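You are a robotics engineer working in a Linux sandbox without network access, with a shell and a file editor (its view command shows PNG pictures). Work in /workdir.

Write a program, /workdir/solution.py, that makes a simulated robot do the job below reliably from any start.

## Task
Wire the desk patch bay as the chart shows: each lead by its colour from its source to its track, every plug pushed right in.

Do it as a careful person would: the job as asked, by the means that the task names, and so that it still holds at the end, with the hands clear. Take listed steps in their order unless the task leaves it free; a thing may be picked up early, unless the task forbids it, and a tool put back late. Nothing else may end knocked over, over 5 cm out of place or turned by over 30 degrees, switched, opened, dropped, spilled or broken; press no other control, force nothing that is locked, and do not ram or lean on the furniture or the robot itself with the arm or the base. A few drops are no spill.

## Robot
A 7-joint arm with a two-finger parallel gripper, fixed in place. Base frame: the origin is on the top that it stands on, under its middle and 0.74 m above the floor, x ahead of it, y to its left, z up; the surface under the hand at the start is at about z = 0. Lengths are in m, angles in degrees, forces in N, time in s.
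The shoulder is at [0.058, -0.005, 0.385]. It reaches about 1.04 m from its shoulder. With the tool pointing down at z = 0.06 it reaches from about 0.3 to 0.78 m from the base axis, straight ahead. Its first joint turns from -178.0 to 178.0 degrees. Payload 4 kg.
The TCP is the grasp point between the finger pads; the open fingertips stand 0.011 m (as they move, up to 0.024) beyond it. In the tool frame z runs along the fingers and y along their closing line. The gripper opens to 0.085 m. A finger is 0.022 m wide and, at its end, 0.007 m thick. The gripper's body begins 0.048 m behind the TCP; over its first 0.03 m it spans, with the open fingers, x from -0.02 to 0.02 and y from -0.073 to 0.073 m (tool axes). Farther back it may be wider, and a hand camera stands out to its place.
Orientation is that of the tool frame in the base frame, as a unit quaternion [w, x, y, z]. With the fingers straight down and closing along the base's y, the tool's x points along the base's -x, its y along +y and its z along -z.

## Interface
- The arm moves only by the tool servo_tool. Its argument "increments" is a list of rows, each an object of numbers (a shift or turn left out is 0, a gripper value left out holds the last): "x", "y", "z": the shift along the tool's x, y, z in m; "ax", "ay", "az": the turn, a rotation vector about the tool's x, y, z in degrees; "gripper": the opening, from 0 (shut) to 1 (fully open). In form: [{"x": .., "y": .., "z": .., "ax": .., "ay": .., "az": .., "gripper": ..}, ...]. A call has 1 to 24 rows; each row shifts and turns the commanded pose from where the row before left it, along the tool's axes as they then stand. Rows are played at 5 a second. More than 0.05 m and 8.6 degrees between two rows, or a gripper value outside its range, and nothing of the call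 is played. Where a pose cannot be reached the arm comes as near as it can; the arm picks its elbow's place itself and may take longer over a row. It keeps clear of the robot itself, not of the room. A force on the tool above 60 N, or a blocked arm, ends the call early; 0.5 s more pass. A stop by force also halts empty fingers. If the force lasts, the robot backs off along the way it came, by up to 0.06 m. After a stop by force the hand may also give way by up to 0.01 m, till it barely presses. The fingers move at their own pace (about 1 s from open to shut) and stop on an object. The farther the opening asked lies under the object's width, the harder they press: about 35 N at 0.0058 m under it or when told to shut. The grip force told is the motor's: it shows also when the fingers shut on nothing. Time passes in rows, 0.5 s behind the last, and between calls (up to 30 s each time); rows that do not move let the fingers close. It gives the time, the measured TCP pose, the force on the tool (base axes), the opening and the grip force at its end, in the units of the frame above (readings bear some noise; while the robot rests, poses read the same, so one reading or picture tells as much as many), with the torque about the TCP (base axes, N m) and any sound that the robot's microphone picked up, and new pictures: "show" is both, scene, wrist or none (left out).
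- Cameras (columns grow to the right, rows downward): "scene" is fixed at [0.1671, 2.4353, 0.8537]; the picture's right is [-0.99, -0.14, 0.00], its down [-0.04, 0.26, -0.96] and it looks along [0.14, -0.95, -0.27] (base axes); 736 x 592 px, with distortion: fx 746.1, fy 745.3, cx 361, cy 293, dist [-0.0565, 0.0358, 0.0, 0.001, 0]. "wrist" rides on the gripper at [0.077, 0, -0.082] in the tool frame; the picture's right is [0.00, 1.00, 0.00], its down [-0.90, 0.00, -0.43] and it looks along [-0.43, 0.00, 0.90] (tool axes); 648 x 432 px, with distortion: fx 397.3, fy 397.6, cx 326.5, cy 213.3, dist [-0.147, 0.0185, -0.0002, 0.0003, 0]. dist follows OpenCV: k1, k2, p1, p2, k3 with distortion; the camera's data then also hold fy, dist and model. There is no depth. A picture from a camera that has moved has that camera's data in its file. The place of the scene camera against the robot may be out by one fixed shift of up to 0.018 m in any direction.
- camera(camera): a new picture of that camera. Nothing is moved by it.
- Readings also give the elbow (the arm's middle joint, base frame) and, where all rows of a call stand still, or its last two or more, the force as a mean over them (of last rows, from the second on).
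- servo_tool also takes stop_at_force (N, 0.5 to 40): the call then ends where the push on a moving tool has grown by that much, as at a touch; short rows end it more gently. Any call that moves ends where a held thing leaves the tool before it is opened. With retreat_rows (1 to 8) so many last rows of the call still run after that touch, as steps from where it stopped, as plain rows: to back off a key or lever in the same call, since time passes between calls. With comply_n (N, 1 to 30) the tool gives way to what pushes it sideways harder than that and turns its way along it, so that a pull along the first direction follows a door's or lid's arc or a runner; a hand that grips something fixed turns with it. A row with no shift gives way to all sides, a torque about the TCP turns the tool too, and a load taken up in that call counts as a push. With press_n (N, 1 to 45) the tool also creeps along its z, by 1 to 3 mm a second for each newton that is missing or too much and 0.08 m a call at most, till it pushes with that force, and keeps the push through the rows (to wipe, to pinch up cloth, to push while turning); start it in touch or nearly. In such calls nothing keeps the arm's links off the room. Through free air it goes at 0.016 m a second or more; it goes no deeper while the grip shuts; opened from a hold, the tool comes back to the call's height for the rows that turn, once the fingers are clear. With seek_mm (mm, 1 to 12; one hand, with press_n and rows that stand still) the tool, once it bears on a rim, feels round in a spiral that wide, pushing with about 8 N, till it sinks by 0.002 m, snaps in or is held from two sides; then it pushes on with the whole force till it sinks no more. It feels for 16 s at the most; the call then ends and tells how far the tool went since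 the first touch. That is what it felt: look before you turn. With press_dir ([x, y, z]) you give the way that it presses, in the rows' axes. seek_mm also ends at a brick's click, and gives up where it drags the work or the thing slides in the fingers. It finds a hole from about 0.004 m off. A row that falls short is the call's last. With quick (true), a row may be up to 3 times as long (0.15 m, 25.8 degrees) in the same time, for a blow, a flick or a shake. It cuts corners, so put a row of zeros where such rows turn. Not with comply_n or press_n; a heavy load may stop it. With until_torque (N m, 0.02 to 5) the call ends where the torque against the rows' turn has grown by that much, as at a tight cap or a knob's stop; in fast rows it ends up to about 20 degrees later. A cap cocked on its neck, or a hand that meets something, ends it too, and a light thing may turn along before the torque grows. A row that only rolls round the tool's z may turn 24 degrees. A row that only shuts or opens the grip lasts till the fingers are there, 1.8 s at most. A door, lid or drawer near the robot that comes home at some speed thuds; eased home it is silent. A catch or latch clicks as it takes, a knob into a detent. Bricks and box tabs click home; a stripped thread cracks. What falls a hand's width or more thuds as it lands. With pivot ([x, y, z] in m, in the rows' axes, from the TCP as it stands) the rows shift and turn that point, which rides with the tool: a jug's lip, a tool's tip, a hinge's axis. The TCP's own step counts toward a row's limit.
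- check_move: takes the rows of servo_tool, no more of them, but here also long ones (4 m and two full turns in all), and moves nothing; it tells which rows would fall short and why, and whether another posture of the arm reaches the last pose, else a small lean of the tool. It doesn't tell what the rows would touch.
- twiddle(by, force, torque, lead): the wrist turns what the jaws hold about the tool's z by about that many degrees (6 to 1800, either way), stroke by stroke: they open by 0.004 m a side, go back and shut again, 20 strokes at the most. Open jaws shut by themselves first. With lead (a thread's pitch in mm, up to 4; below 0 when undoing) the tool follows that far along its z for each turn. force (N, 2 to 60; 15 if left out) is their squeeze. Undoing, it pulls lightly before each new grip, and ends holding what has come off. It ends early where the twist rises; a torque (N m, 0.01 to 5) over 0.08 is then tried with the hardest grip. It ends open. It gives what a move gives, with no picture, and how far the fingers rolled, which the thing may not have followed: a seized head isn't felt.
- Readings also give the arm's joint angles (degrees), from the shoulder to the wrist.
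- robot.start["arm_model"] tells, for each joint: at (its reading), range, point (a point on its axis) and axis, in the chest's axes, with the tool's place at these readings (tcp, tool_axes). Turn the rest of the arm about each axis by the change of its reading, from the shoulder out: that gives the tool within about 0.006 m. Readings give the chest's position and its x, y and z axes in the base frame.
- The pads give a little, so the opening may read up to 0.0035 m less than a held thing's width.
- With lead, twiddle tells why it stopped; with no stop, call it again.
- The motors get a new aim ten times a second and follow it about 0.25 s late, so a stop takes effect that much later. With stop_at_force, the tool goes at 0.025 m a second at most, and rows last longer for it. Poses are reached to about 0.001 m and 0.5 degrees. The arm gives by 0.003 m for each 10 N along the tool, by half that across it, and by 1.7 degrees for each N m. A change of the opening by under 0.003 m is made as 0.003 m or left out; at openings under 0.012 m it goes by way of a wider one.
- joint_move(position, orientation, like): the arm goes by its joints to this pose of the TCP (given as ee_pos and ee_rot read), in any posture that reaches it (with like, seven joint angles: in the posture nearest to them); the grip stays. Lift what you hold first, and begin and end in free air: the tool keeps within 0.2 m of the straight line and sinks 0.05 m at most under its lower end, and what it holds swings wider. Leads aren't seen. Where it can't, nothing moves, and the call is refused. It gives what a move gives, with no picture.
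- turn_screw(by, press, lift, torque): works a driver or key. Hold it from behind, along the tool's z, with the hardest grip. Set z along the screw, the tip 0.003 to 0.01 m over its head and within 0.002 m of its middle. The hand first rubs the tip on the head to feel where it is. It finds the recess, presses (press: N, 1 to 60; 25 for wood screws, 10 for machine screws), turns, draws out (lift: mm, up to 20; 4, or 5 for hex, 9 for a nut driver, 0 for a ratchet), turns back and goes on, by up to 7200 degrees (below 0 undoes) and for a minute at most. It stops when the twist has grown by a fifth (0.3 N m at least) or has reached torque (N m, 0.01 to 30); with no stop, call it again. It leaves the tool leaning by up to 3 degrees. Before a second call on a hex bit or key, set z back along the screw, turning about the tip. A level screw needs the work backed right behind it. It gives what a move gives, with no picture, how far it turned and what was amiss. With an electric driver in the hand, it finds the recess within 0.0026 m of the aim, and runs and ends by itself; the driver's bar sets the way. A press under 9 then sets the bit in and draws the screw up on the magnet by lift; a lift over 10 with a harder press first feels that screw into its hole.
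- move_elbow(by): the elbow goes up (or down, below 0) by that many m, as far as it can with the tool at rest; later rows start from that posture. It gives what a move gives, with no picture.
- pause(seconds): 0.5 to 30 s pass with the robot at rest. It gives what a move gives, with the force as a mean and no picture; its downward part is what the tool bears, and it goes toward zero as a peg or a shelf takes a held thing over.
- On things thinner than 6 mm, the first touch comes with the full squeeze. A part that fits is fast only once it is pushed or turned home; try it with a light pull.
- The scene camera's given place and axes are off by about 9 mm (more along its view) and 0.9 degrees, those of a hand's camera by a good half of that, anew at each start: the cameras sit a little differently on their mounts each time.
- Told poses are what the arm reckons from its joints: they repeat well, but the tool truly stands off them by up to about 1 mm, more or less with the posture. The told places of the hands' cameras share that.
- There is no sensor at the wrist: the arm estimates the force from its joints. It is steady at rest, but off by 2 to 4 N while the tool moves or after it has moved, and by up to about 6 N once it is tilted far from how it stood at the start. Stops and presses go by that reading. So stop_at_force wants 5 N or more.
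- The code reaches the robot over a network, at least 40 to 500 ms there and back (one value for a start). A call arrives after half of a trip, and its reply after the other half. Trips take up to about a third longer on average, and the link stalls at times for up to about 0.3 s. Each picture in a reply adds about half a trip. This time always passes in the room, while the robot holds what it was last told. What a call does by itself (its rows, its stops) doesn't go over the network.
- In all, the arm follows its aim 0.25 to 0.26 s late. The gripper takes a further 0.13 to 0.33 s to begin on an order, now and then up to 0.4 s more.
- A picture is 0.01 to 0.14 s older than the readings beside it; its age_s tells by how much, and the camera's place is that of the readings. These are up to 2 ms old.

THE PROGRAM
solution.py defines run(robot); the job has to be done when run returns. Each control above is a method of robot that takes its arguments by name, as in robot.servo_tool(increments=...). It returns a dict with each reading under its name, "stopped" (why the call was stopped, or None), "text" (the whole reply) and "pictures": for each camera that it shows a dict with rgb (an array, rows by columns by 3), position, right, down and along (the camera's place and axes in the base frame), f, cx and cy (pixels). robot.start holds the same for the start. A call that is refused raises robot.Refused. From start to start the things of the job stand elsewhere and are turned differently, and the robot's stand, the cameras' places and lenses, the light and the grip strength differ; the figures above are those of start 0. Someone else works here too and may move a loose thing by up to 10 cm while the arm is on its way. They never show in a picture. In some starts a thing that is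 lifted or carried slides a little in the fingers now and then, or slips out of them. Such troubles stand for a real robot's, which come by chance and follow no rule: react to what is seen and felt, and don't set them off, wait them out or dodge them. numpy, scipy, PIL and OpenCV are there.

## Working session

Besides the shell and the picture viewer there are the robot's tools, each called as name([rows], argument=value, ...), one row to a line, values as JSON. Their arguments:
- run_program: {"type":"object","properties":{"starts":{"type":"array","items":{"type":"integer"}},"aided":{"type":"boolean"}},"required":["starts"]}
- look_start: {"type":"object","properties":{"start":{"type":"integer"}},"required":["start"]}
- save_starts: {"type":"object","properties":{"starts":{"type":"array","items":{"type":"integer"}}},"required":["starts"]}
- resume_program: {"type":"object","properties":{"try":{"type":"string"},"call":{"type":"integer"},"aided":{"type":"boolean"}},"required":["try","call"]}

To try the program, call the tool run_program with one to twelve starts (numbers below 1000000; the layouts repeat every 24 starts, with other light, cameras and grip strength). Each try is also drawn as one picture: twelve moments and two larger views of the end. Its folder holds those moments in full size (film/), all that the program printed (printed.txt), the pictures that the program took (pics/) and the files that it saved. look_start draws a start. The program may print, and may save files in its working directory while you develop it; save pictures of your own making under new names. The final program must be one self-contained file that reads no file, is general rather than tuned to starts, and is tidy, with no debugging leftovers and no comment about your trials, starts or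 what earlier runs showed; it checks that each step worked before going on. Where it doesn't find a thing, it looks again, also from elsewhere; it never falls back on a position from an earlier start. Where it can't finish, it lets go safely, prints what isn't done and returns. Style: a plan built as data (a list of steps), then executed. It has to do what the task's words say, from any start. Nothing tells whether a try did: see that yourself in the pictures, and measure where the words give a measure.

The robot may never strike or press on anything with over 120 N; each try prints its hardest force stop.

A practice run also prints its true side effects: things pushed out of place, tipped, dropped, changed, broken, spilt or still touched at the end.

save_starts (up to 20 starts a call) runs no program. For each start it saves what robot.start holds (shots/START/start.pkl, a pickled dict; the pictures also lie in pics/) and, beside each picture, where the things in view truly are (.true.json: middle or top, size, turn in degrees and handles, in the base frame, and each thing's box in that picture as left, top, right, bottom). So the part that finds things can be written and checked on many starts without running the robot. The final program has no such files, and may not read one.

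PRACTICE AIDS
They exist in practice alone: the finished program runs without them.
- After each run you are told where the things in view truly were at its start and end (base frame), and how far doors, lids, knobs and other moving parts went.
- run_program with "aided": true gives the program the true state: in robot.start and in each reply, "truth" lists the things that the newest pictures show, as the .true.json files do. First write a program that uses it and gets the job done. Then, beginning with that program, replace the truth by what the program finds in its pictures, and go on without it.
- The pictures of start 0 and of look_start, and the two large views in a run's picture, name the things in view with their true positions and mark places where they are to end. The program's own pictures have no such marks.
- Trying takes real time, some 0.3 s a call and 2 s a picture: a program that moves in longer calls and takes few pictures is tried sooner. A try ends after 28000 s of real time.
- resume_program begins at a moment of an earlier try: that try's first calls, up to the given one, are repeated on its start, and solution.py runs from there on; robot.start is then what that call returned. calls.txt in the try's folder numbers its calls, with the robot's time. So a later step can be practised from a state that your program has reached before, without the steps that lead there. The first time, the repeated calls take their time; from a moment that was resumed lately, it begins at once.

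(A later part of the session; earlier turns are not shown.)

```bash
cd /workdir; cat src/h_plan.py
```

```text
# ---------------------------------------------------------------- grips and carries

OPEN = 0.028
RELEASE = 0.024
HOVER = 0.012
# By the row of a lead's first socket: the sense in which its cable has to curl to end as an
# upright arch, and how far out and how askew the other plug then comes to lie.
CURL = {TRACK: 1, SOURCE: -1}
REST = {TRACK: (0.245, -5.0), SOURCE: (0.225, 15.0)}
LEAN = 45.0
PLUG_ANGLES = (30, 35, 40, 45, 50, 55)


def plug_bite(height):
    """How far the pads reach past a plug's axis: to the ground if that is near."""
    return max(height - 0.0006, 0.0057) if height < 0.014 else 0.008


class Grip:
    """A tool pose that pinches a plug or a piece of cable, and what it costs."""

    def __init__(self, plug, side, angle, bite, flip=False, radius=PLUG_RADIUS):
        """The hand comes from `side`, at `angle` to the plug, and reaches `bite` past its axis."""
        sin, cos = np.sin(np.radians(angle)), np.cos(np.radians(angle))
        R = axes(plug.way * cos - side * sin, plug.way * sin + side * cos)
        corner = np.array([-PAD_HALF * np.sign(cos), 0.0, PAD_END])
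        p = plug.at(-0.005 * np.sign(cos)) - side * bite - R @ corner
        self.pose = Pose(p, R * [-1, -1, 1] if flip else R)
        self.plug, self.side, self.angle, self.bite, self.flip = plug, side, angle, bite, flip
        self.held = plug.moved(self.pose.inverse())
        self.radius, self.cost, self.to_plugs = radius, 0.0, None

    @property
    def before(self):
        return self.pose + (self.side * 0.04 - self.pose.R[:, 2] * 0.03)

    @property
    def lifted(self):
        return self.pose + UP * 0.06

    @property
    def drop_height(self):
        """How high the held thing's middle is let go, with all of it just over the table."""
        return max(self.radius, self.bite) + 0.003 + TIP * abs(self.plug.way[2])

    def fitted(self, plug):
        """The same grip for a corrected plug."""
        side = UP if plug.middle[2] < 0.014 else self.side
        side = unit(side - plug.way * (side @ plug.way))
        bite = plug_bite(plug.middle[2]) if plug.middle[2] < 0.02 else self.bite
        return Grip(plug, side, self.angle, bite, self.flip)


def held_at(angle):
    """A plug in the tool's frame, as a grip at this angle takes it off the table."""
    return Grip(Plug(UP, heading(0.0)), UP, angle, plug_bite(PLUG_RADIUS)).held


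def upright(held, facing, tip, lean=0.0, toward=None):
    """The tool's pose that holds a plug straight down, the fingers leaning toward `facing`.

    With lean, the plug's boot is tipped that way or `toward`, so that the cable hangs on that side.
    """
    R = (turn(np.cross(UP, facing if toward is None else toward), lean) @ axes(-UP, -facing)
         @ axes(held.way, np.array([1.0, 0.0, -1.0])).T)
    return Pose(tip - R @ held.at(TIP), R)


def wrapping(facing, way):
    """The cost of a cable that leaves the hand this way: behind the fingers it winds round them."""
    return (np.maximum(between(facing, way) - 60, 0) / 30) ** 2


class Planner:
    """Chooses grips and paths.

    Its directions are in degrees round the bay: 0 is the end where the robot stands, 90 the back.
    """

    CELL = 0.005
    REST_WAYS = {TRACK: (245, 235, 255, 265, 225), SOURCE: (275, 265, 285, 255, 245)}

    def __init__(self, room, sight):
        self.room, self.sight = room, sight
        self.joints, self.bay = room.arm.joints, sight.bay
        self.side = np.sign(self.bay.into(self.joints.shoulder)[0])
        self.known, self.shunned = {}, []
        self.taken = None

    def way(self, degrees):
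        return (heading(degrees) * [self.side, 1, 1]) @ self.bay.R.T

    def spot(self, x, y):
        """The place on the table that is x toward the robot's end and y toward the back."""
        return flat(self.bay.p) + np.multiply.outer(x, self.way(0.0)) + np.multiply.outer(y, self.way(90.0))

    def mouth(self, socket):
        return self.bay.out(SOCKETS[socket])

    def nearness(self, socket):
        return self.side * socket[1], socket[0] == TRACK

    def leading(self, plugs, pieces, socket):
        """The plugs whose cable curls in the right sense for a first socket."""
        points = [plug.middle for plug in plugs + pieces]
        bend = np.average(points, 0, [0.5] * len(plugs) + [piece.score ** 4 for piece in pieces])
        return [plug for plug in plugs
                if CURL[socket[0]] * self.side * np.cross(plug.way, bend - plug.middle)[2] > 0.003]

    def map_table(self, views, but):
        ticks = np.arange(-0.75, 0.75, self.CELL)
        self.taken = ~self.sight.bare(views, level_grid(self.bay, ticks, ticks, 0.002 - BAY_HEIGHT), but)
        self.known.clear()

    def clutter(self, points):
        """Whether anything but bare table is under these points."""
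        cells = np.clip(np.rint((self.bay.into(points) + 0.75) / self.CELL), 0, len(self.taken) - 1)
        return self.taken[cells[..., 1].astype(int), cells[..., 0].astype(int)] | (
            PLATE.distance(flat(points) + UP * 0.08) < 0.03)

    def strip(self, start, way, length, width):
        """The share of a strip of the table that is not bare."""
        return self.clutter(level_grid(Pose(start, axes(UP, way)), np.arange(0.0, length, 0.007),
                                       np.arange(-width / 2, width / 2, 0.007))).mean()

    def crowding(self, p, R, gap, margin, but=None):
        """By pose: a cost for what is near the hand, and 100 or more for what is in its way."""
        room = self.room
        fingers, body = room.clearance(p, R, gap)
        pegs = room.distances(p, R, gap, [v for k, v in room.pegs.items() if k != but]).min(1) - PLUG_RADIUS
        return (100.0 * ((fingers < margin) | (body < 0.008) | (pegs < 0.003))
                + ramp(body, 0.03, 0.008) + ramp(pegs, 0.012, 0.003) + room.brush(p, R, gap))

    def priced(self, grips, gap, views):
        """The grips that can be taken, the cheapest first."""
        if not grips:
            return []
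        p, R = stacked([grip.pose for grip in grips])
        before = stacked([grip.before for grip in grips])[0]
        cost = np.maximum(self.joints.strain(p, R), self.joints.strain(before, R)) + [g.cost for g in grips]
        keep = np.argsort(cost)[:min(np.sum(cost < 100), 400)]
        if not len(keep):
            return []
        grips, p, R, before, cost = [grips[k] for k in keep], p[keep], R[keep], before[keep], cost[keep]
        cost += self.crowding(p, R, gap, 0.0003) + self.crowding(before, R, gap, 0.003) / 2
        ends = np.array(list(itertools.product((-PAD_HALF, 0.0, PAD_HALF), (-0.007, 0.0, 0.007), (-1, 1))))
        ends = np.column_stack([ends[:, 0], ends[:, 2] * (gap / 2 + 0.004 + ends[:, 1]), np.full(18, PAD_END)])
        ends = ends @ R.transpose(0, 2, 1) + p[:, None]
        cost += 100.0 * (ends[..., 2].min(1) < -0.0015)
        if views:
            low = ends[..., 2] < 0.012
            cost += 3 * np.sum(~self.sight.bare(views, flat(ends) + UP * 0.002) & low, 1) / (low.sum(1) + 0.1)
        tethers = self.room.distances(p, R, gap, self.room.tethers.values())
        cost += np.sqrt(ramp(tethers, 0.004, -0.006).sum(1) + 1) - 1
        for pose in self.shunned:
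            cost += 3.0 * ((np.linalg.norm(p - pose.p, axis=1) < 0.02) & (R[:, :, 2] @ pose.R[:, 2] > 0.9))
        for grip, value in zip(grips, cost):
            grip.cost = value
        return sorted((grip for grip in grips if grip.cost < 50), key=lambda grip: grip.cost)

    def plug_grips(self, plug, views, angles=PLUG_ANGLES, flips=(False,)):
        top = axes(plug.way, UP + 1e-3)[:, 0]
        height = plug.middle[2] - self.sight.ground(plug.middle)
        rolls = (0,) if height < 0.014 else np.arange(-180, 180, 20)
        grips = [Grip(plug, turn(plug.way, roll) @ top, angle, plug_bite(height), flip)
                 for roll, angle, flip in itertools.product(rolls, angles, flips)]
        return self.priced([grip for grip in grips if grip.pose.R[2, 2] < -0.3], OPEN, views)

    def any_grips(self, plugs, pieces, views):
        """Grips that are good enough to move a lead: on a plug from any side, or on the cable."""
        angles, flips = range(30, 151, 15), (False, True)
        grips = []
        for piece, skew, angle, flip in itertools.product(pieces, range(-36, 37, 18), angles, flips):
            skewed = Plug(piece.middle, turn(UP, skew) @ piece.way)
            grips.append(Grip(skewed, UP, angle, CABLE_RADIUS + 0.001, flip, CABLE_RADIUS))
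            grips[-1].cost = 1.5 + abs(angle - 90) / 60 + (skew / 36) ** 2 + 2 * (1 - piece.score)
            grips[-1].to_plugs = flat(np.mean([plug.middle for plug in plugs], 0) - piece.middle)
        grips = self.priced(grips, OPEN, views)
        grips += [grip for plug in plugs for grip in self.plug_grips(plug, views, angles, flips)]
        return sorted(grips, key=lambda grip: grip.cost)

    def entries(self, socket, held):
        """By direction that the fingers face: the cost of holding a plug over a socket."""
        facings = np.arange(0, 360, 5)
        p, R = stacked([upright(held, facing, self.mouth(socket)) for facing in self.way(facings)])
        cost = np.maximum(self.joints.strain(p - UP * SHAFT, R), self.joints.strain(p + UP * 0.06, R))
        cost += self.crowding(p - UP * SHAFT, R, RELEASE, 0.001, socket)
        cost += np.mean([self.crowding(p + UP * rise, R, RELEASE, 0.001, socket) for rise in (0.0, 0.04)], 0)
        return dict(zip(facings.tolist(), cost))

    def recalled(self, work, *details):
        """The result of some work, kept until the room changes."""
        if (work, details) not in self.known:
            self.known[work, details] = work(*details)
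        return self.known[work, details]

    def usual_entries(self, socket, angle):
        return self.entries(socket, held_at(angle))

    def carry_cost(self, held, path):
        """The cost of what is near the hand and its plug on a path, and of the arm's strain."""
        p, R = stacked(along_path(path, 0.03, 15))
        plug = held.at(np.linspace(0.0, TIP, 4)) @ R.transpose(0, 2, 1) + p[:, None]
        near = cKDTree(np.concatenate([[UP * 9.0], *self.room.cords.values()])).query(plug)[0].min(1)
        return (self.crowding(p, R, 2 * PLUG_RADIUS, 0.003).max() + self.joints.strain(p, R).max()
                + ramp(near, 0.02, 0.005).sum() / 2)

    # ---- a lead's first plug

    def rest(self, socket, degrees):
        """A lead's second plug as it waits on the table, in this direction from the first."""
        out, skew = REST[socket[0]]
        return Plug(flat(self.mouth(socket)) + self.way(degrees) * out + UP * PLUG_RADIUS, self.way(degrees + skew))

    def patch(self, socket, degrees):
        """Points on the table that should be bare for a plug to wait there."""
        rest = self.rest(socket, degrees)
        return level_grid(Pose(flat(rest.middle), axes(UP, rest.way)), np.arange(-0.05, 0.07, 0.004),
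                          np.arange(-0.044, 0.045, 0.004), CABLE_RADIUS)

    def second_cost(self, ends, degrees):
        plans = self.to_second(self.rest(ends[0], degrees), (), ends, 1)
        return min([plan[0] for plan in plans] + [15.0])

    def rest_cost(self, ends, degrees):
        """The cost of going on from a rest, where the plug may lie a little askew."""
        costs = [self.recalled(self.second_cost, ends, degrees + off) for off in (-10, 0, 10)]
        return np.dot(costs, (0.25, 0.5, 0.25)) + ((degrees - self.REST_WAYS[ends[0][0]][0]) / 25) ** 2

    def first_choices(self, ends, entries):
        """(cost, direction of the rest, direction that the fingers face) for a lead's first plug."""
        return [min((self.rest_cost(ends, degrees) + cost + (wrap(facing + 15 - degrees) / 35) ** 2, degrees, facing)
                    for facing, cost in entries.items()) for degrees in self.REST_WAYS[ends[0][0]]]

    def laying(self, held, socket, degrees, facing):
        """(cost, path) that draw the dangling plug along the table to its rest, and end over the socket."""
        mouth, curl = self.mouth(socket), CURL[socket[0]]
        degrees += 6.0 + 11.0 * curl
        for start, rise in itertools.product((0, 1, 2), (0.0, 0.035)):
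            first = degrees + curl * (90 + 10 * curl - 25 * start)
            toward = degrees + curl * (135 + 10 * curl - 8 * start)
            out = self.way(degrees) * (0.3 - 0.01 * curl) - self.way(toward - 73 * curl) * 0.083
            # Each stop: the shares of the way in and of the hand's turn, the height and the lean.
            stops = ((-0.25, 0.0, 0.32, LEAN), (-0.25, 0.0, 0.27, LEAN), (0.0, 0.0, 0.09, LEAN),
                     (0.45, 0.4, 0.075 + rise, 40), (0.9, 1.0, 0.06 + rise, 24))
            path = [upright(held, self.way(first + (facing - first) * turned), flat(mouth) + out * (1 - part) + UP * z,
                            lean, self.way(toward + (facing - toward) * turned)) for part, turned, z, lean in stops]
            yield (0.4 * start + 20 * rise,
                   self.room.eased(path[:3]) + path[3:] + [upright(held, self.way(facing), mouth + UP * HOVER)])

    def to_first(self, ends, angle, held=None):
        """(cost, rest, facing, path) for a lead's first plug, the cheapest first."""
        socket, plans = ends[0], []
        entries = self.entries(socket, held) if held else self.recalled(self.usual_entries, socket, angle)
        held = held or held_at(angle)
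        for cost, degrees, facing in self.first_choices(ends, entries):
            cost += 30 * self.clutter(self.patch(socket, degrees)).mean()
            for extra, path in self.laying(held, socket, degrees, facing):
                plans.append((cost + extra + self.carry_cost(held, path[:-1]), self.rest(socket, degrees),
                              self.way(facing), path))
        plans.sort(key=lambda plan: plan[0])
        return list(itertools.islice((plan for plan in plans if plan[0] < 50 and self.joints.manage(plan[3])), 3))

    # ---- a lead's second plug

    def descent(self, held, mouth, facing, top, aside):
        """From the carrying height down beside a socket, and in from the side as the plug comes upright."""
        beside = mouth - facing * aside
        return [*self.room.eased([upright(held, facing, flat(beside) + UP * top, LEAN),
                                  upright(held, facing, flat(beside) + UP * min(top - 0.02, 0.12), LEAN / 3)]),
                upright(held, facing, beside + UP * (HOVER + 0.008), aside * 200),
                upright(held, facing, mouth + UP * HOVER)]

    def orbits(self, start, goal, anchor, height):
        """(cost, path) that take a tethered plug round its anchor toward goal, the hand upright.

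        The cost is that of the twist that this puts into the cable.
        """
        anchor = flat(self.mouth(anchor))
        first, last = flat(start.p) - anchor, flat(goal.p) - anchor
        yaw = bearing(start.R[:, 1]) + 90
        turned = wrap(bearing(goal.R[:, 1]) + 90 - bearing(last) - yaw + bearing(first))
        widest = np.interp(height, (0.14, 0.26), (0.2, 0.12))
        radii = (min(np.linalg.norm(first), widest), widest - 0.04, min(np.linalg.norm(last), widest))
        swing = wrap(bearing(last) - bearing(first))
        for swing in [swing] + [swing - 360 * np.sign(swing)] * bool(abs(swing) > 120):
            path = [Pose(anchor + heading(bearing(first) + swing * t) * np.interp(t, (0, 0.4, 1), radii)
                         + UP * max(height - 0.04 * (t == 0), start.p[2]),
                         axes(-UP, heading(yaw + (swing + turned) * t))) for t in np.arange(6) / 6]
            yield (((turned - swing) / 120) ** 2,
                   [start + (UP * 0.04 - unit(first) * 0.01), *self.room.eased(path)])

    def crossings(self, start, held, first, second, facing):
        """(cost, path) that take a tethered plug over the cables to its socket, the cheapest first."""
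        options = []
        for top, aside in itertools.product((0.1, 0.135, 0.17, 0.205), (0.04, 0.01)):
            descent = self.descent(held, self.mouth(second), facing, top, aside)
            for cost, path in self.orbits(start, descent[0], first, top + 0.045):
                cost += self.carry_cost(held, path + descent[:3]) + 8 * top - 20 * aside
                options.append((cost, path + descent))
        return sorted((option for option in options if option[0] < 50), key=lambda option: option[0])

    def to_second(self, plug, views, ends, count=5):
        """(cost, grip, facing, path) for a lead's second plug, the cheapest first."""
        first, second = ends
        home = self.mouth(first) - self.mouth(second)
        inward = self.way(90.0 if second[0] == TRACK else 270.0)
        pairs = []
        for grip in self.plug_grips(plug, views):
            entries = [(cost + wrapping(self.way(degrees), home) + between(self.way(degrees), inward) / 45, degrees)
                       for degrees, cost in self.recalled(self.usual_entries, second, grip.angle).items()]
            grip.cost += wrapping(np.cross(UP, grip.pose.R[:, 1]), flat(plug.middle - self.mouth(first)))
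            pairs += [(grip.cost + cost + abs(grip.angle - 40) / 30, grip, self.way(degrees))
                      for cost, degrees in sorted(entries)[:7:2] if cost < 30]
        plans = []
        for cost, grip, facing in sorted(pairs, key=lambda pair: pair[0])[:16]:
            for extra, path in self.crossings(grip.pose, grip.held, first, second, facing)[:4]:
                if self.joints.manage([grip.before, grip.pose, *path]):
                    plans.append((cost + extra, grip, facing, path))
                    break
            if len(plans) == count:
                break
        return sorted(plans, key=lambda plan: plan[0])

    def returns(self, start, grip, ends):
        """Paths that lay a tethered plug back at a rest, the cheapest first."""
        anchor, options = ends[0], []
        for degrees, height in itertools.product(self.REST_WAYS[anchor[0]], (0.12, 0.17, 0.23)):
            rest = self.rest(anchor, degrees)
            laid = Grip(rest, UP, grip.angle, 0.0, grip.flip).pose + UP * 0.002
            above = laid + (UP * 0.05 - rest.way * 0.02)
            there = self.rest_cost(ends, degrees)
            for cost, path in self.orbits(start, laid, anchor, height):
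                path += [above, laid]
                options.append((there + cost / 3 + self.carry_cost(grip.held, path) + 4 * height, path))
        return [path for cost, path in sorted(options, key=lambda option: option[0]) if cost < 50]

    # ---- a whole lead

    def lanes(self, grip, aside=False):
        """Paths that set a gripped lead down as it lay, where a plug is then easily taken.

        With aside, it has to be off the part of the table where second plugs wait.
        """
        by_plug = grip.radius == PLUG_RADIUS
        ahead, span = (grip.plug.way, 0.0) if by_plug else (grip.to_plugs, np.linalg.norm(grip.to_plugs))
        ends = self.spot(*np.meshgrid(np.arange(-0.48, 0.49, 0.04), np.arange(-0.32, 0.17, 0.03))).reshape(-1, 3)
        ends = ends[~self.clutter(ends[:, None] + 0.05 * heading(np.arange(0.0, 360.0, 30.0))).any(1)]
        front = Box((-0.21, -0.33, -0.1), (0.16, -0.1, 0.1), Pose(self.spot(0, 0), self.bay.R * [self.side, 1, 1]))
        lanes = []
        for way in self.way(np.arange(0.0, 360.0, 15.0)):
            spin = turn(UP, bearing(way) - bearing(ahead))
            laid = Pose(spin @ (grip.pose.p - grip.plug.middle) + UP * grip.drop_height - way * span,
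                        spin @ grip.pose.R)
            down = [laid + (way * max(span, 0.13) + UP * z) for z in (0.35, 0.3 - span / 2)] + [laid]
            later = [Grip(Plug(UP * PLUG_RADIUS, turn(UP, skew) @ way), UP, 40, 0.0057) for skew in (-20, 20)]
            poses = down + [grip.pose for grip in later] + [grip.before for grip in later]
            strain = np.max([self.joints.strain(ends + q.p, np.tile(q.R, (len(ends), 1, 1))) for q in poses], 0)
            for end, cost in zip(ends[strain < 4], strain[strain < 4]):
                cost += 30 * self.strip(end + way * 0.07, -way, 0.27, 0.13) + between(way, self.way(210.0)) / 60
                cost += np.linalg.norm(end - self.spot(-0.1, -0.23)) / 0.2
                cost += aside * 60 * ramp(front.distance(end - np.outer((-0.05, 0.06, 0.17), way)), 0.04, -0.06).mean()
                lanes.append((cost, [pose + end for pose in poses]))
        lanes = [(cost + self.crowding(*stacked(poses), OPEN, 0.0003).max(), poses[:3])
                 for cost, poses in sorted(lanes, key=lambda lane: lane[0])[:150]]
        return [path for cost, path in sorted(lanes, key=lambda lane: lane[0]) if cost < 50]
```

```bash
cd /workdir; cat src/i_job.py
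```

```text
# ---------------------------------------------------------------- the job

SHOULDER = TIP + BARREL - SHAFT


class Job:
    def __init__(self, robot):
        self.arm = Arm(robot)
        self.room = Room(self.arm)
        self.views = []
        self.bay = self.sight = self.planner = self.holding = None
        self.wiring, self.last_seen, self.proud = {}, {}, {}

    # ---- looking

    def look(self):
        self.views = self.views[-39:] + [self.arm.look()]
        return self.views[-1]

    def look_round(self, target, distance, elevations, count):
        """Pictures of target from several sides."""
        views = []
        for _ in range(count):
            views += filter(None, [self.look_at(target, (distance, distance * 1.2), elevations, views)])
        return views

    def map_table(self, colour):
        """Notes where the table is bare, but for this lead and for what hangs over it."""
        views = [view for view in self.views if view.camera.p[2] > 0.2][-16:]
        self.planner.map_table(views, [colour, *self.room.cords])

    def survey_the_cables(self):
        room, views = self.room, self.look_round(self.bay.out((0.0, -0.04, 0.03)), 0.38, (45, 60, 80), 4)
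        room.cords.clear()
        room.tethers.clear()
        for colour in self.wiring:
            if self.plugged(colour):
                (room.tethers if self.plugged(colour) == 1 else room.cords)[colour] = self.sight.cable(views, colour)
        self.planner.known.clear()

    def look_at(self, target, distances, elevations, unlike=()):
        """A picture of target from another side than those in unlike, or None."""
        mount = self.arm.lens.mount
        sides = [view.camera.p - target for view in unlike]
        poses = [pose for pose in self.room.viewpoints(target, distances, elevations)
                 if all(between((pose @ mount).p - target, side) > 25 for side in sides)]
        if len(sides) > 1:
            poses.sort(key=lambda pose: abs(between((pose @ mount).p - target, np.cross(*sides[-2:])) - 90) < 18)
        for pose in poses[:12:3]:
            if self.room.travel(pose):
                return self.look()
        return None

    def find_the_bay(self):
        arm, foot = self.arm, flat(self.arm.joints.shoulder)
        arm.open_to(OPEN)
        first = bearing(arm.pose.p - foot) / 2
        for reach, swing in itertools.product((0.33, 0.5, 0.2), (0, 35, -35, 70, -70)):
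            way = heading(first + swing)
            if self.room.travel(arm.aimed(foot + way * 0.4 + UP * 0.62, foot + way * reach, way)):
                self.bay = find_bay(self.look())
                if self.bay:
                    return
        raise Halted("the patch bay was not found")

    def read_the_chart(self):
        self.look_at(self.bay.p, (0.5,), (70, 85), self.views[-1:])
        self.bay = facing_front(calibrate(self.arm.lens, self.views, self.bay)[0], self.views)
        tried = []
        for flip in (0, 0, 0, 180, 180, 180):
            bay = Pose(self.bay.p, turn(UP, flip) @ self.bay.R)
            target, mount = bay.out((0.0, 0.3, 0.12)), self.arm.lens.mount
            poses = [pose for pose in self.room.viewpoints(target, (0.45, 0.55), (50, 65))
                     if between(flat(target - (pose @ mount).p), bay.R[:, 1]) < 50 and pose.p[2] > 0.35
                     and abs(pose.R[:, 1] @ bay.R[:, 0]) > 0.75
                     and all(pose.angle_to(other) > 20 for other in tried)]
            if not any(self.room.travel(pose) for pose in poses[:4]):
                continue
            tried.append(self.arm.pose)
            found = find_chart(self.look(), bay)
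            grey = table_grey(self.views, bay)
            self.wiring = found and read_chart(self.views[-1], found[1], grey)
            if self.wiring:
                self.bay = bay
                self.room.solids.update(chart_solids(found[0]))
                self.room.add_bay(bay)
                self.sight = Sight(bay, self.room, grey)
                return
        raise Halted("the chart could not be read")

    def measure_the_bay(self):
        """Takes close pictures with the hand turned and tilted, to fix the sockets and the camera."""
        arm, views = self.arm, []
        poses = self.room.viewpoints(self.bay.p, (0.26,), (50, 65, 85))
        while poses and len(views) < 6:
            apart = [min([pose.angle_to(view.tool) for view in views] + [70]) for pose in poses]
            pose = poses.pop(int(np.argmax(np.array(apart) - 0.15 * np.arange(len(poses)))))
            if self.room.travel(pose):
                views.append(self.look())
        self.bay, count = calibrate(arm.lens, views, self.bay)
        if count < 24:
            raise Halted("too few sockets were seen")
        self.room.add_bay(self.bay)
        self.sight.bay = self.bay
        self.planner = Planner(self.room, self.sight)

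    def look_over_table(self):
        places = ((-0.33, -0.1), (0.0, -0.2), (0.33, -0.05))
        views = [self.look_at(self.planner.spot(x, y), (0.55,), (55, 70, 85)) for x, y in places]
        return list(filter(None, views))

    def survey_the_table(self):
        views = self.look_over_table()
        for colour in self.wiring:
            plugs = self.sight.plugs(views, colour, self.is_loose)
            if plugs:
                self.last_seen[colour] = np.mean([plug.middle for plug in plugs], 0)

    def ends(self, colour):
        """A lead's two sockets, the one that is nearer to the robot first."""
        return tuple(sorted(zip((TRACK, SOURCE), self.wiring[colour]), key=self.planner.nearness, reverse=True))

    def order(self):
        """The leads from the far end of the bay on, so that the arm need not reach over any."""
        return sorted(self.wiring, key=lambda colour: self.planner.nearness(self.ends(colour)[0]))

    def plugged(self, colour):
        return sum(socket in self.room.pegs for socket in self.ends(colour))

    def is_loose(self, place):
        """Whether a plug there would be a loose one on the table or the bay."""
        x, y, _ = self.bay.into(place)
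        return abs(x) < 0.75 and -0.45 < y < 0.35 and all(
            np.linalg.norm(points[2] - place) > 0.018 for points in self.room.pegs.values())

    def find(self, colour):
        """The loose plugs of a colour that two close pictures agree on; searches if need be."""
        places = [self.last_seen[colour]] if colour in self.last_seen else []
        sweep = [self.bay.out((x, y, -BAY_HEIGHT)) for y in (-0.15, 0.1) for x in (0.0, -0.35, 0.35)]
        while places or sweep:
            if not places:
                view = self.look_at(sweep.pop(0), (0.5,), (55, 70, 85))
                places = [plug.middle for plug in self.sight.plugs([view], colour, self.is_loose)] if view else []
                continue
            place, views = places.pop(0), []
            for _ in range(4):
                views += filter(None, [self.look_at(place, (0.3, 0.36), (45, 60, 75, 88), views)])
                plugs = self.sight.plugs(views, colour, self.is_loose) if views else []
                sure = [plug for plug in plugs if sum(self.sight.shows(view, colour, plug) for view in views) > 1]
                if plugs:
                    place = self.last_seen[colour] = np.mean([plug.middle for plug in sure or plugs], 0)
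                if len(sure) >= (1 if len(views) > 2 else 2 - self.plugged(colour)):
                    return sure, views
                if len(views) > 1 and not plugs:
                    break
        raise Halted(f"no loose {colour} plug was found")

    # ---- handling

    def take(self, colour, grip, views, then=()):
        """Closes in on a grip by eye and pinches there; None if the arm can't get there."""
        arm = self.arm
        if not self.room.travel(grip.before, [grip.pose, *then]):
            return None
        self.planner.shunned.append(grip.pose)
        grip = self.checked(colour, grip, views)
        arm.move([grip.pose + grip.side * 0.016], step=0.015)
        grip = self.checked(colour, grip, self.views[-1:])
        free = arm.force
        arm.move([grip.pose + grip.side * 0.012, grip.pose], step=0.006)
        arm.move([grip.pose])
        if arm.force[2] - free[2] > 12:
            raise Halted("the fingers came down on something")
        arm.open_to(0.0)
        if not -0.0015 < arm.gap - 2 * grip.radius < 0.002:
            raise Halted(f"the fingers shut to {arm.gap * 1000:.1f} mm")
        self.planner.shunned.pop()
        grip.held = grip.plug.moved(arm.pose.inverse())
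        self.holding = colour, grip
        return grip

    def checked(self, colour, grip, views):
        """The grip as a new picture from close by corrects it."""
        view = self.look()
        if grip.radius == CABLE_RADIUS:
            across = grip.plug.middle + np.outer(np.arange(-0.009, 0.0091, 0.001), grip.pose.R[:, 1])
            if self.sight.read(view, colour, across)[:, 0].max() > 0.4:
                return grip
        else:
            for others in (views, []):
                plug = self.sight.settle([*others, view, view], colour, grip.plug)
                if self.sight.shows(view, colour, plug):
                    return grip.fitted(plug)
        raise Halted(f"the {colour} lead is not where it was")

    def measure_held(self, doubt):
        """Looks how the plug lies between the pads."""
        colour, grip = self.holding
        view = self.look()
        if self.arm.gap < PLUG_RADIUS:
            raise Halted(f"the {colour} plug has slipped out")
        grip.held = in_hand(view, grip.held, doubt)
        return grip.held

    def let_go(self):
        """Opens the fingers and draws the hand back and up."""
        arm, self.holding = self.arm, None
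        arm.open_to(RELEASE)
        arm.shift(-0.03 * arm.pose.R[:, 2], 0.015)
        arm.shift(UP * 0.06 - 0.04 * arm.pose.R[:, 2], 0.025)
        arm.open_to(OPEN)

    def pick_up(self, colour, views, choices):
        """Lifts a lead by the first of the (grip, path) choices that the arm can do."""
        routed = [(grip, self.room.onward(grip, path)) for grip, path in choices]
        for grip, then in [choice for choice in routed if choice[1]] + [(g, [g.lifted]) for g, _ in routed[:2]]:
            if self.take(colour, grip, views, then):
                self.arm.move([self.holding[1].lifted], step=0.02)
                return True
        return False

    def fetch(self, colour, aside=False):
        """Takes a lead any way it can, and lays it where a plug can be gripped for its socket."""
        self.look_over_table()
        plugs, views = self.find(colour)
        self.map_table(colour)
        grips = self.planner.any_grips(plugs, self.sight.pieces(views, colour, plugs), views)
        for grip in grips[:2] + grips[2:20:5]:
            lanes = self.planner.lanes(grip, aside)
            if self.pick_up(colour, views, [(grip, lane) for lane in lanes[:4]]):
                return self.lay_down(colour, grip, lanes)
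        raise Halted(f"the {colour} lead can't be reached")

    def lay_down(self, colour, grip, lanes):
        for lane in lanes[:8]:
            if self.room.travel(lane[0], lane[1:], DANGLE):
                self.arm.servo([{}] * 8)
                self.arm.move(lane[1:], step=0.015)
                self.last_seen[colour] = flat(lane[-1].p if grip.radius == PLUG_RADIUS else lane[0].p)
                return self.let_go()
        raise Halted(f"there is no way to a free place for the {colour} lead")

    def lay_back(self, colour, paths):
        """Lays the held plug of a lead whose other one is plugged in down at its rest."""
        for path in paths[:6]:
            if self.arm.can_follow(path):
                self.arm.move(path, step=0.02, angle=6)
                self.last_seen[colour] = flat(path[-1].p)
                return self.let_go()
        raise Halted(f"there is no way back to the {colour} plug's rest")

    def put_down(self):
        """Frees the hand after a step that did not work; a held lead is laid down first."""
        arm = self.arm
        if self.holding and self.arm.servo([{}])["finger_gap"] > CABLE_RADIUS:
            colour, grip = self.holding
            try:
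                if self.plugged(colour):
                    return self.lay_back(colour, self.planner.returns(arm.pose, grip, self.ends(colour)))
                self.map_table(colour)
                return self.lay_down(colour, grip, self.planner.lanes(grip))
            except Halted:
                arm.shift(UP * min(0.07 - arm.pose.p[2], 0.0), 0.02, stop_at_force=8)
        self.let_go()

    def make_room(self, colour):
        """Moves other leads off the place where this one's second plug is to wait."""
        ends, planner = self.ends(colour), self.planner
        view = self.look_at(planner.spot(-0.05, -0.2), (0.5,), (65, 85))
        others = [other for other in self.wiring if view and other != colour and not self.plugged(other)]
        choices = []
        for cost, degrees, _ in planner.first_choices(ends, planner.usual_entries(ends[0], 40)):
            patch = planner.patch(ends[0], degrees)
            litter = [other for other in others if self.sight.read(view, other, patch)[..., 0].mean() > 0.006]
            choices.append((cost + 2 * len(litter), litter))
        for other in min(choices)[1]:
            self.fetch(other, aside=True)

    def first_end(self, colour):
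        """Puts one of a lead's plugs into the nearer socket, and lays the other one down in front."""
        ends, planner = self.ends(colour), self.planner
        for attempt in range(4):
            plugs, views = self.find(colour)
            self.map_table(colour)
            fit = planner.leading(plugs, self.sight.pieces(views, colour, plugs), ends[0]) or plugs * (attempt > 1)
            plans = [(grip.cost + plan[0] + ((grip.angle - 38) / 12) ** 2, grip, plan[3])
                     for plug in fit for grip in planner.plug_grips(plug, views)[:6] if grip.cost < 5 + 3 * attempt
                     for plan in planner.to_first(ends, grip.angle)[:1]]
            plans.sort(key=lambda plan: plan[0])
            if not self.pick_up(colour, views, [plan[1:] for plan in plans[:4]]):
                self.fetch(colour)
                continue
            for _, rest, facing, path in planner.to_first(ends, None, self.measure_held(2.0)):
                if self.room.travel(path[0], [*path[1:], path[-1] + UP * -0.04], DANGLE):
                    self.arm.servo([{}] * 12)
                    self.measure_held(1.0)
                    self.last_seen[colour] = rest.middle
                    self.arm.move(path[1:], step=0.015, angle=6)
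                    self.insert(ends[0], facing)
                    return self.survey_the_cables()
            raise Halted(f"there is no way to the {colour} lead's first socket")
        raise Halted(f"the {colour} plugs can't be gripped")

    def second_end(self, colour):
        """Takes a lead's other plug over to its socket."""
        ends = self.ends(colour)
        for _ in range(2):
            (plug, *_), views = self.find(colour)
            for cost, grip, facing, path in self.planner.to_second(plug, views, ends):
                if cost < 25 and self.take(colour, grip, views, [*path, path[-1] + UP * -0.04]):
                    self.arm.move(path[:1], step=0.015)
                    change = upright(grip.held, facing, UP).inverse() @ upright(self.measure_held(2.0), facing, UP)
                    self.arm.move([pose @ change for pose in path[1:]], step=0.02, angle=6)
                    self.insert(ends[1], facing)
                    return self.survey_the_cables()
            self.straighten(colour, plug, views)
        raise Halted(f"the second {colour} plug can't be gripped")

    def straighten(self, colour, plug, views):
        """Takes a lead's second plug any way it can, and lays it at its rest."""
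        for grip in self.planner.any_grips([plug], [], views)[:12:2]:
            paths = [path for path in self.planner.returns(grip.pose, grip, self.ends(colour))[:4]
                     if self.arm.joints.manage([grip.before, grip.pose, *path])]
            if paths and self.take(colour, grip, views, paths[0]):
                return self.lay_back(colour, paths)
        raise Halted(f"the second {colour} plug can't be reached")

    def press(self, force, **options):
        """Pushes straight down with a force."""
        down = (-UP @ self.arm.pose.R).tolist()
        self.arm.servo([{}] * 10, press_n=force, press_dir=down, **options)

    def push(self, forces, free):
        """Pushes down harder and harder, giving way sideways in between, and eases off."""
        for force in forces:
            self.arm.shift(flat(self.arm.force - free) / 3000)
            self.press(force + free[2])
        self.ease_off(free)

    def ease_off(self, free):
        for _ in range(5):
            load = self.arm.force - free
            if load[2] < 4:
                return
            self.arm.shift(load / 2500)

    def aim(self, socket, facing):
        """Brings the held plug's tip over a socket, by pictures of both; returns the socket's mouth."""
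        arm = self.arm
        for _ in range(3):
            mouth, held, view = self.bay.out(SOCKETS[socket]), self.measure_held(0.7), self.views[-1]
            pixel = ring_centre(view, self.bay, SOCKETS[socket], 0.003)
            if pixel is not None:
                ray = unit(view.rays(pixel))
                mouth = view.camera.p + ray * ((mouth - view.camera.p) @ ray)
            hover = upright(held, facing, mouth + UP * HOVER)
            settled = np.linalg.norm(hover.p - arm.pose.p) < 0.003 and hover.angle_to(arm.pose) < 3
            arm.move([hover], step=0.006, angle=4)
            if settled:
                break
        return mouth

    def insert(self, socket, facing):
        arm, (colour, grip) = self.arm, self.holding
        for _ in range(3):
            mouth = self.aim(socket, facing)
            entry = upright(grip.held, facing, mouth + UP * 0.003)
            arm.move([entry], step=0.006)
            arm.move([entry])
            free = arm.force
            arm.shift(UP * -0.012, 0.003, stop_at_force=6)
            if arm.pose.p[2] > entry.p[2] - 0.009:
                self.press(10, seek_mm=5)
            if arm.pose.p[2] < entry.p[2] - 0.009:
                break
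            self.ease_off(free)
            arm.move([entry + UP * HOVER], step=0.006)
        else:
            raise Halted(f"the {colour} plug did not find its socket")
        self.push((14, 23), free)
        self.room.pegs[socket] = mouth + PEG
        self.planner.known.clear()
        self.holding = None
        self.proud[socket] = upright(grip.held, facing, mouth - UP * SHAFT)
        self.push_home(socket)

    def push_home(self, socket):
        """Looks at a standing plug and, while it is not home, pushes it down by its shoulder."""
        arm, corner = self.arm, np.array([PAD_HALF, 0.0, PAD_END])
        mouth, R = self.room.pegs[socket][0], self.proud[socket].R
        arm.open_to(RELEASE)
        for forces in ((18, 30), (25, 42), (30, 44), None):
            proud = stands_proud(self.look(), mouth)
            if proud < 0.001:
                del self.proud[socket]
                return self.let_go()
            if forces is None:
                raise Halted("the plug did not go home")
            above = Pose(mouth + UP * (SHOULDER + proud + 0.003) - R @ corner, R)
            arm.move([arm.pose + UP * 0.005, above], step=0.01)
            arm.move([above])
            arm.open_to(0.0)
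            self.push(forces, arm.force)
            arm.open_to(RELEASE)


    def mend(self, colour):
        """Goes back to the plugs of a lead that stand proud, and pushes them home."""
        for socket in self.unseated(colour):
            pose = self.proud[socket] + UP * 0.005
            way_in = [pose + -0.03 * pose.R[:, 2], pose]
            if not self.room.travel(way_in[0] + (UP * 0.06 - 0.04 * pose.R[:, 2]), way_in):
                raise Halted(f"there is no way to the {colour} plug")
            self.arm.open_to(RELEASE)
            self.arm.move(way_in, step=0.01)
            self.push_home(socket)

    def unseated(self, colour):
        return [socket for socket in self.ends(colour) if socket in self.proud]


# ---------------------------------------------------------------- the plan

# A step is tried while it is due, until its action returns without a complaint.
Step = namedtuple("Step", "title action due tries", defaults=(lambda: True, 2))


def preparation(job):
    return [Step("find the patch bay", job.find_the_bay),
            Step("read the chart", job.read_the_chart),
            Step("measure the sockets", job.measure_the_bay),
            Step("look over the leads", job.survey_the_table)]


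def lead_steps(job, colour):
    def has(count):
        return lambda: job.plugged(colour) == count

    mend = Step(f"push the {colour} plugs home", partial(job.mend, colour), partial(job.unseated, colour))
    return [Step(f"make room for the {colour} lead", partial(job.make_room, colour), has(0)),
            Step(f"put in the first {colour} plug", partial(job.first_end, colour), has(0), 5),
            mend,
            Step(f"put in the second {colour} plug", partial(job.second_end, colour), has(1), 6),
            mend]


def execute(job, plan):
    """Yields what is left undone of the steps of a plan, and why."""
    for step in plan:
        trouble = None
        for _ in range(step.tries):
            try:
                if step.due():
                    step.action()
                break
            except (Halted, job.arm.robot.Refused) as error:
                trouble = error
                job.put_down()
        else:
            if step.due():
                yield f"{step.title}: {trouble}"


def run(robot):
    job = Job(robot)
    undone = list(itertools.islice(execute(job, preparation(job)), 1))
    if not undone:
        plan = [step for colour in job.order() for step in lead_steps(job, colour)]
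        undone = list(execute(job, plan))
        if undone:
            undone = list(execute(job, plan))
    print(*(f"Not done: {text}" for text in undone), sep="\n")
```

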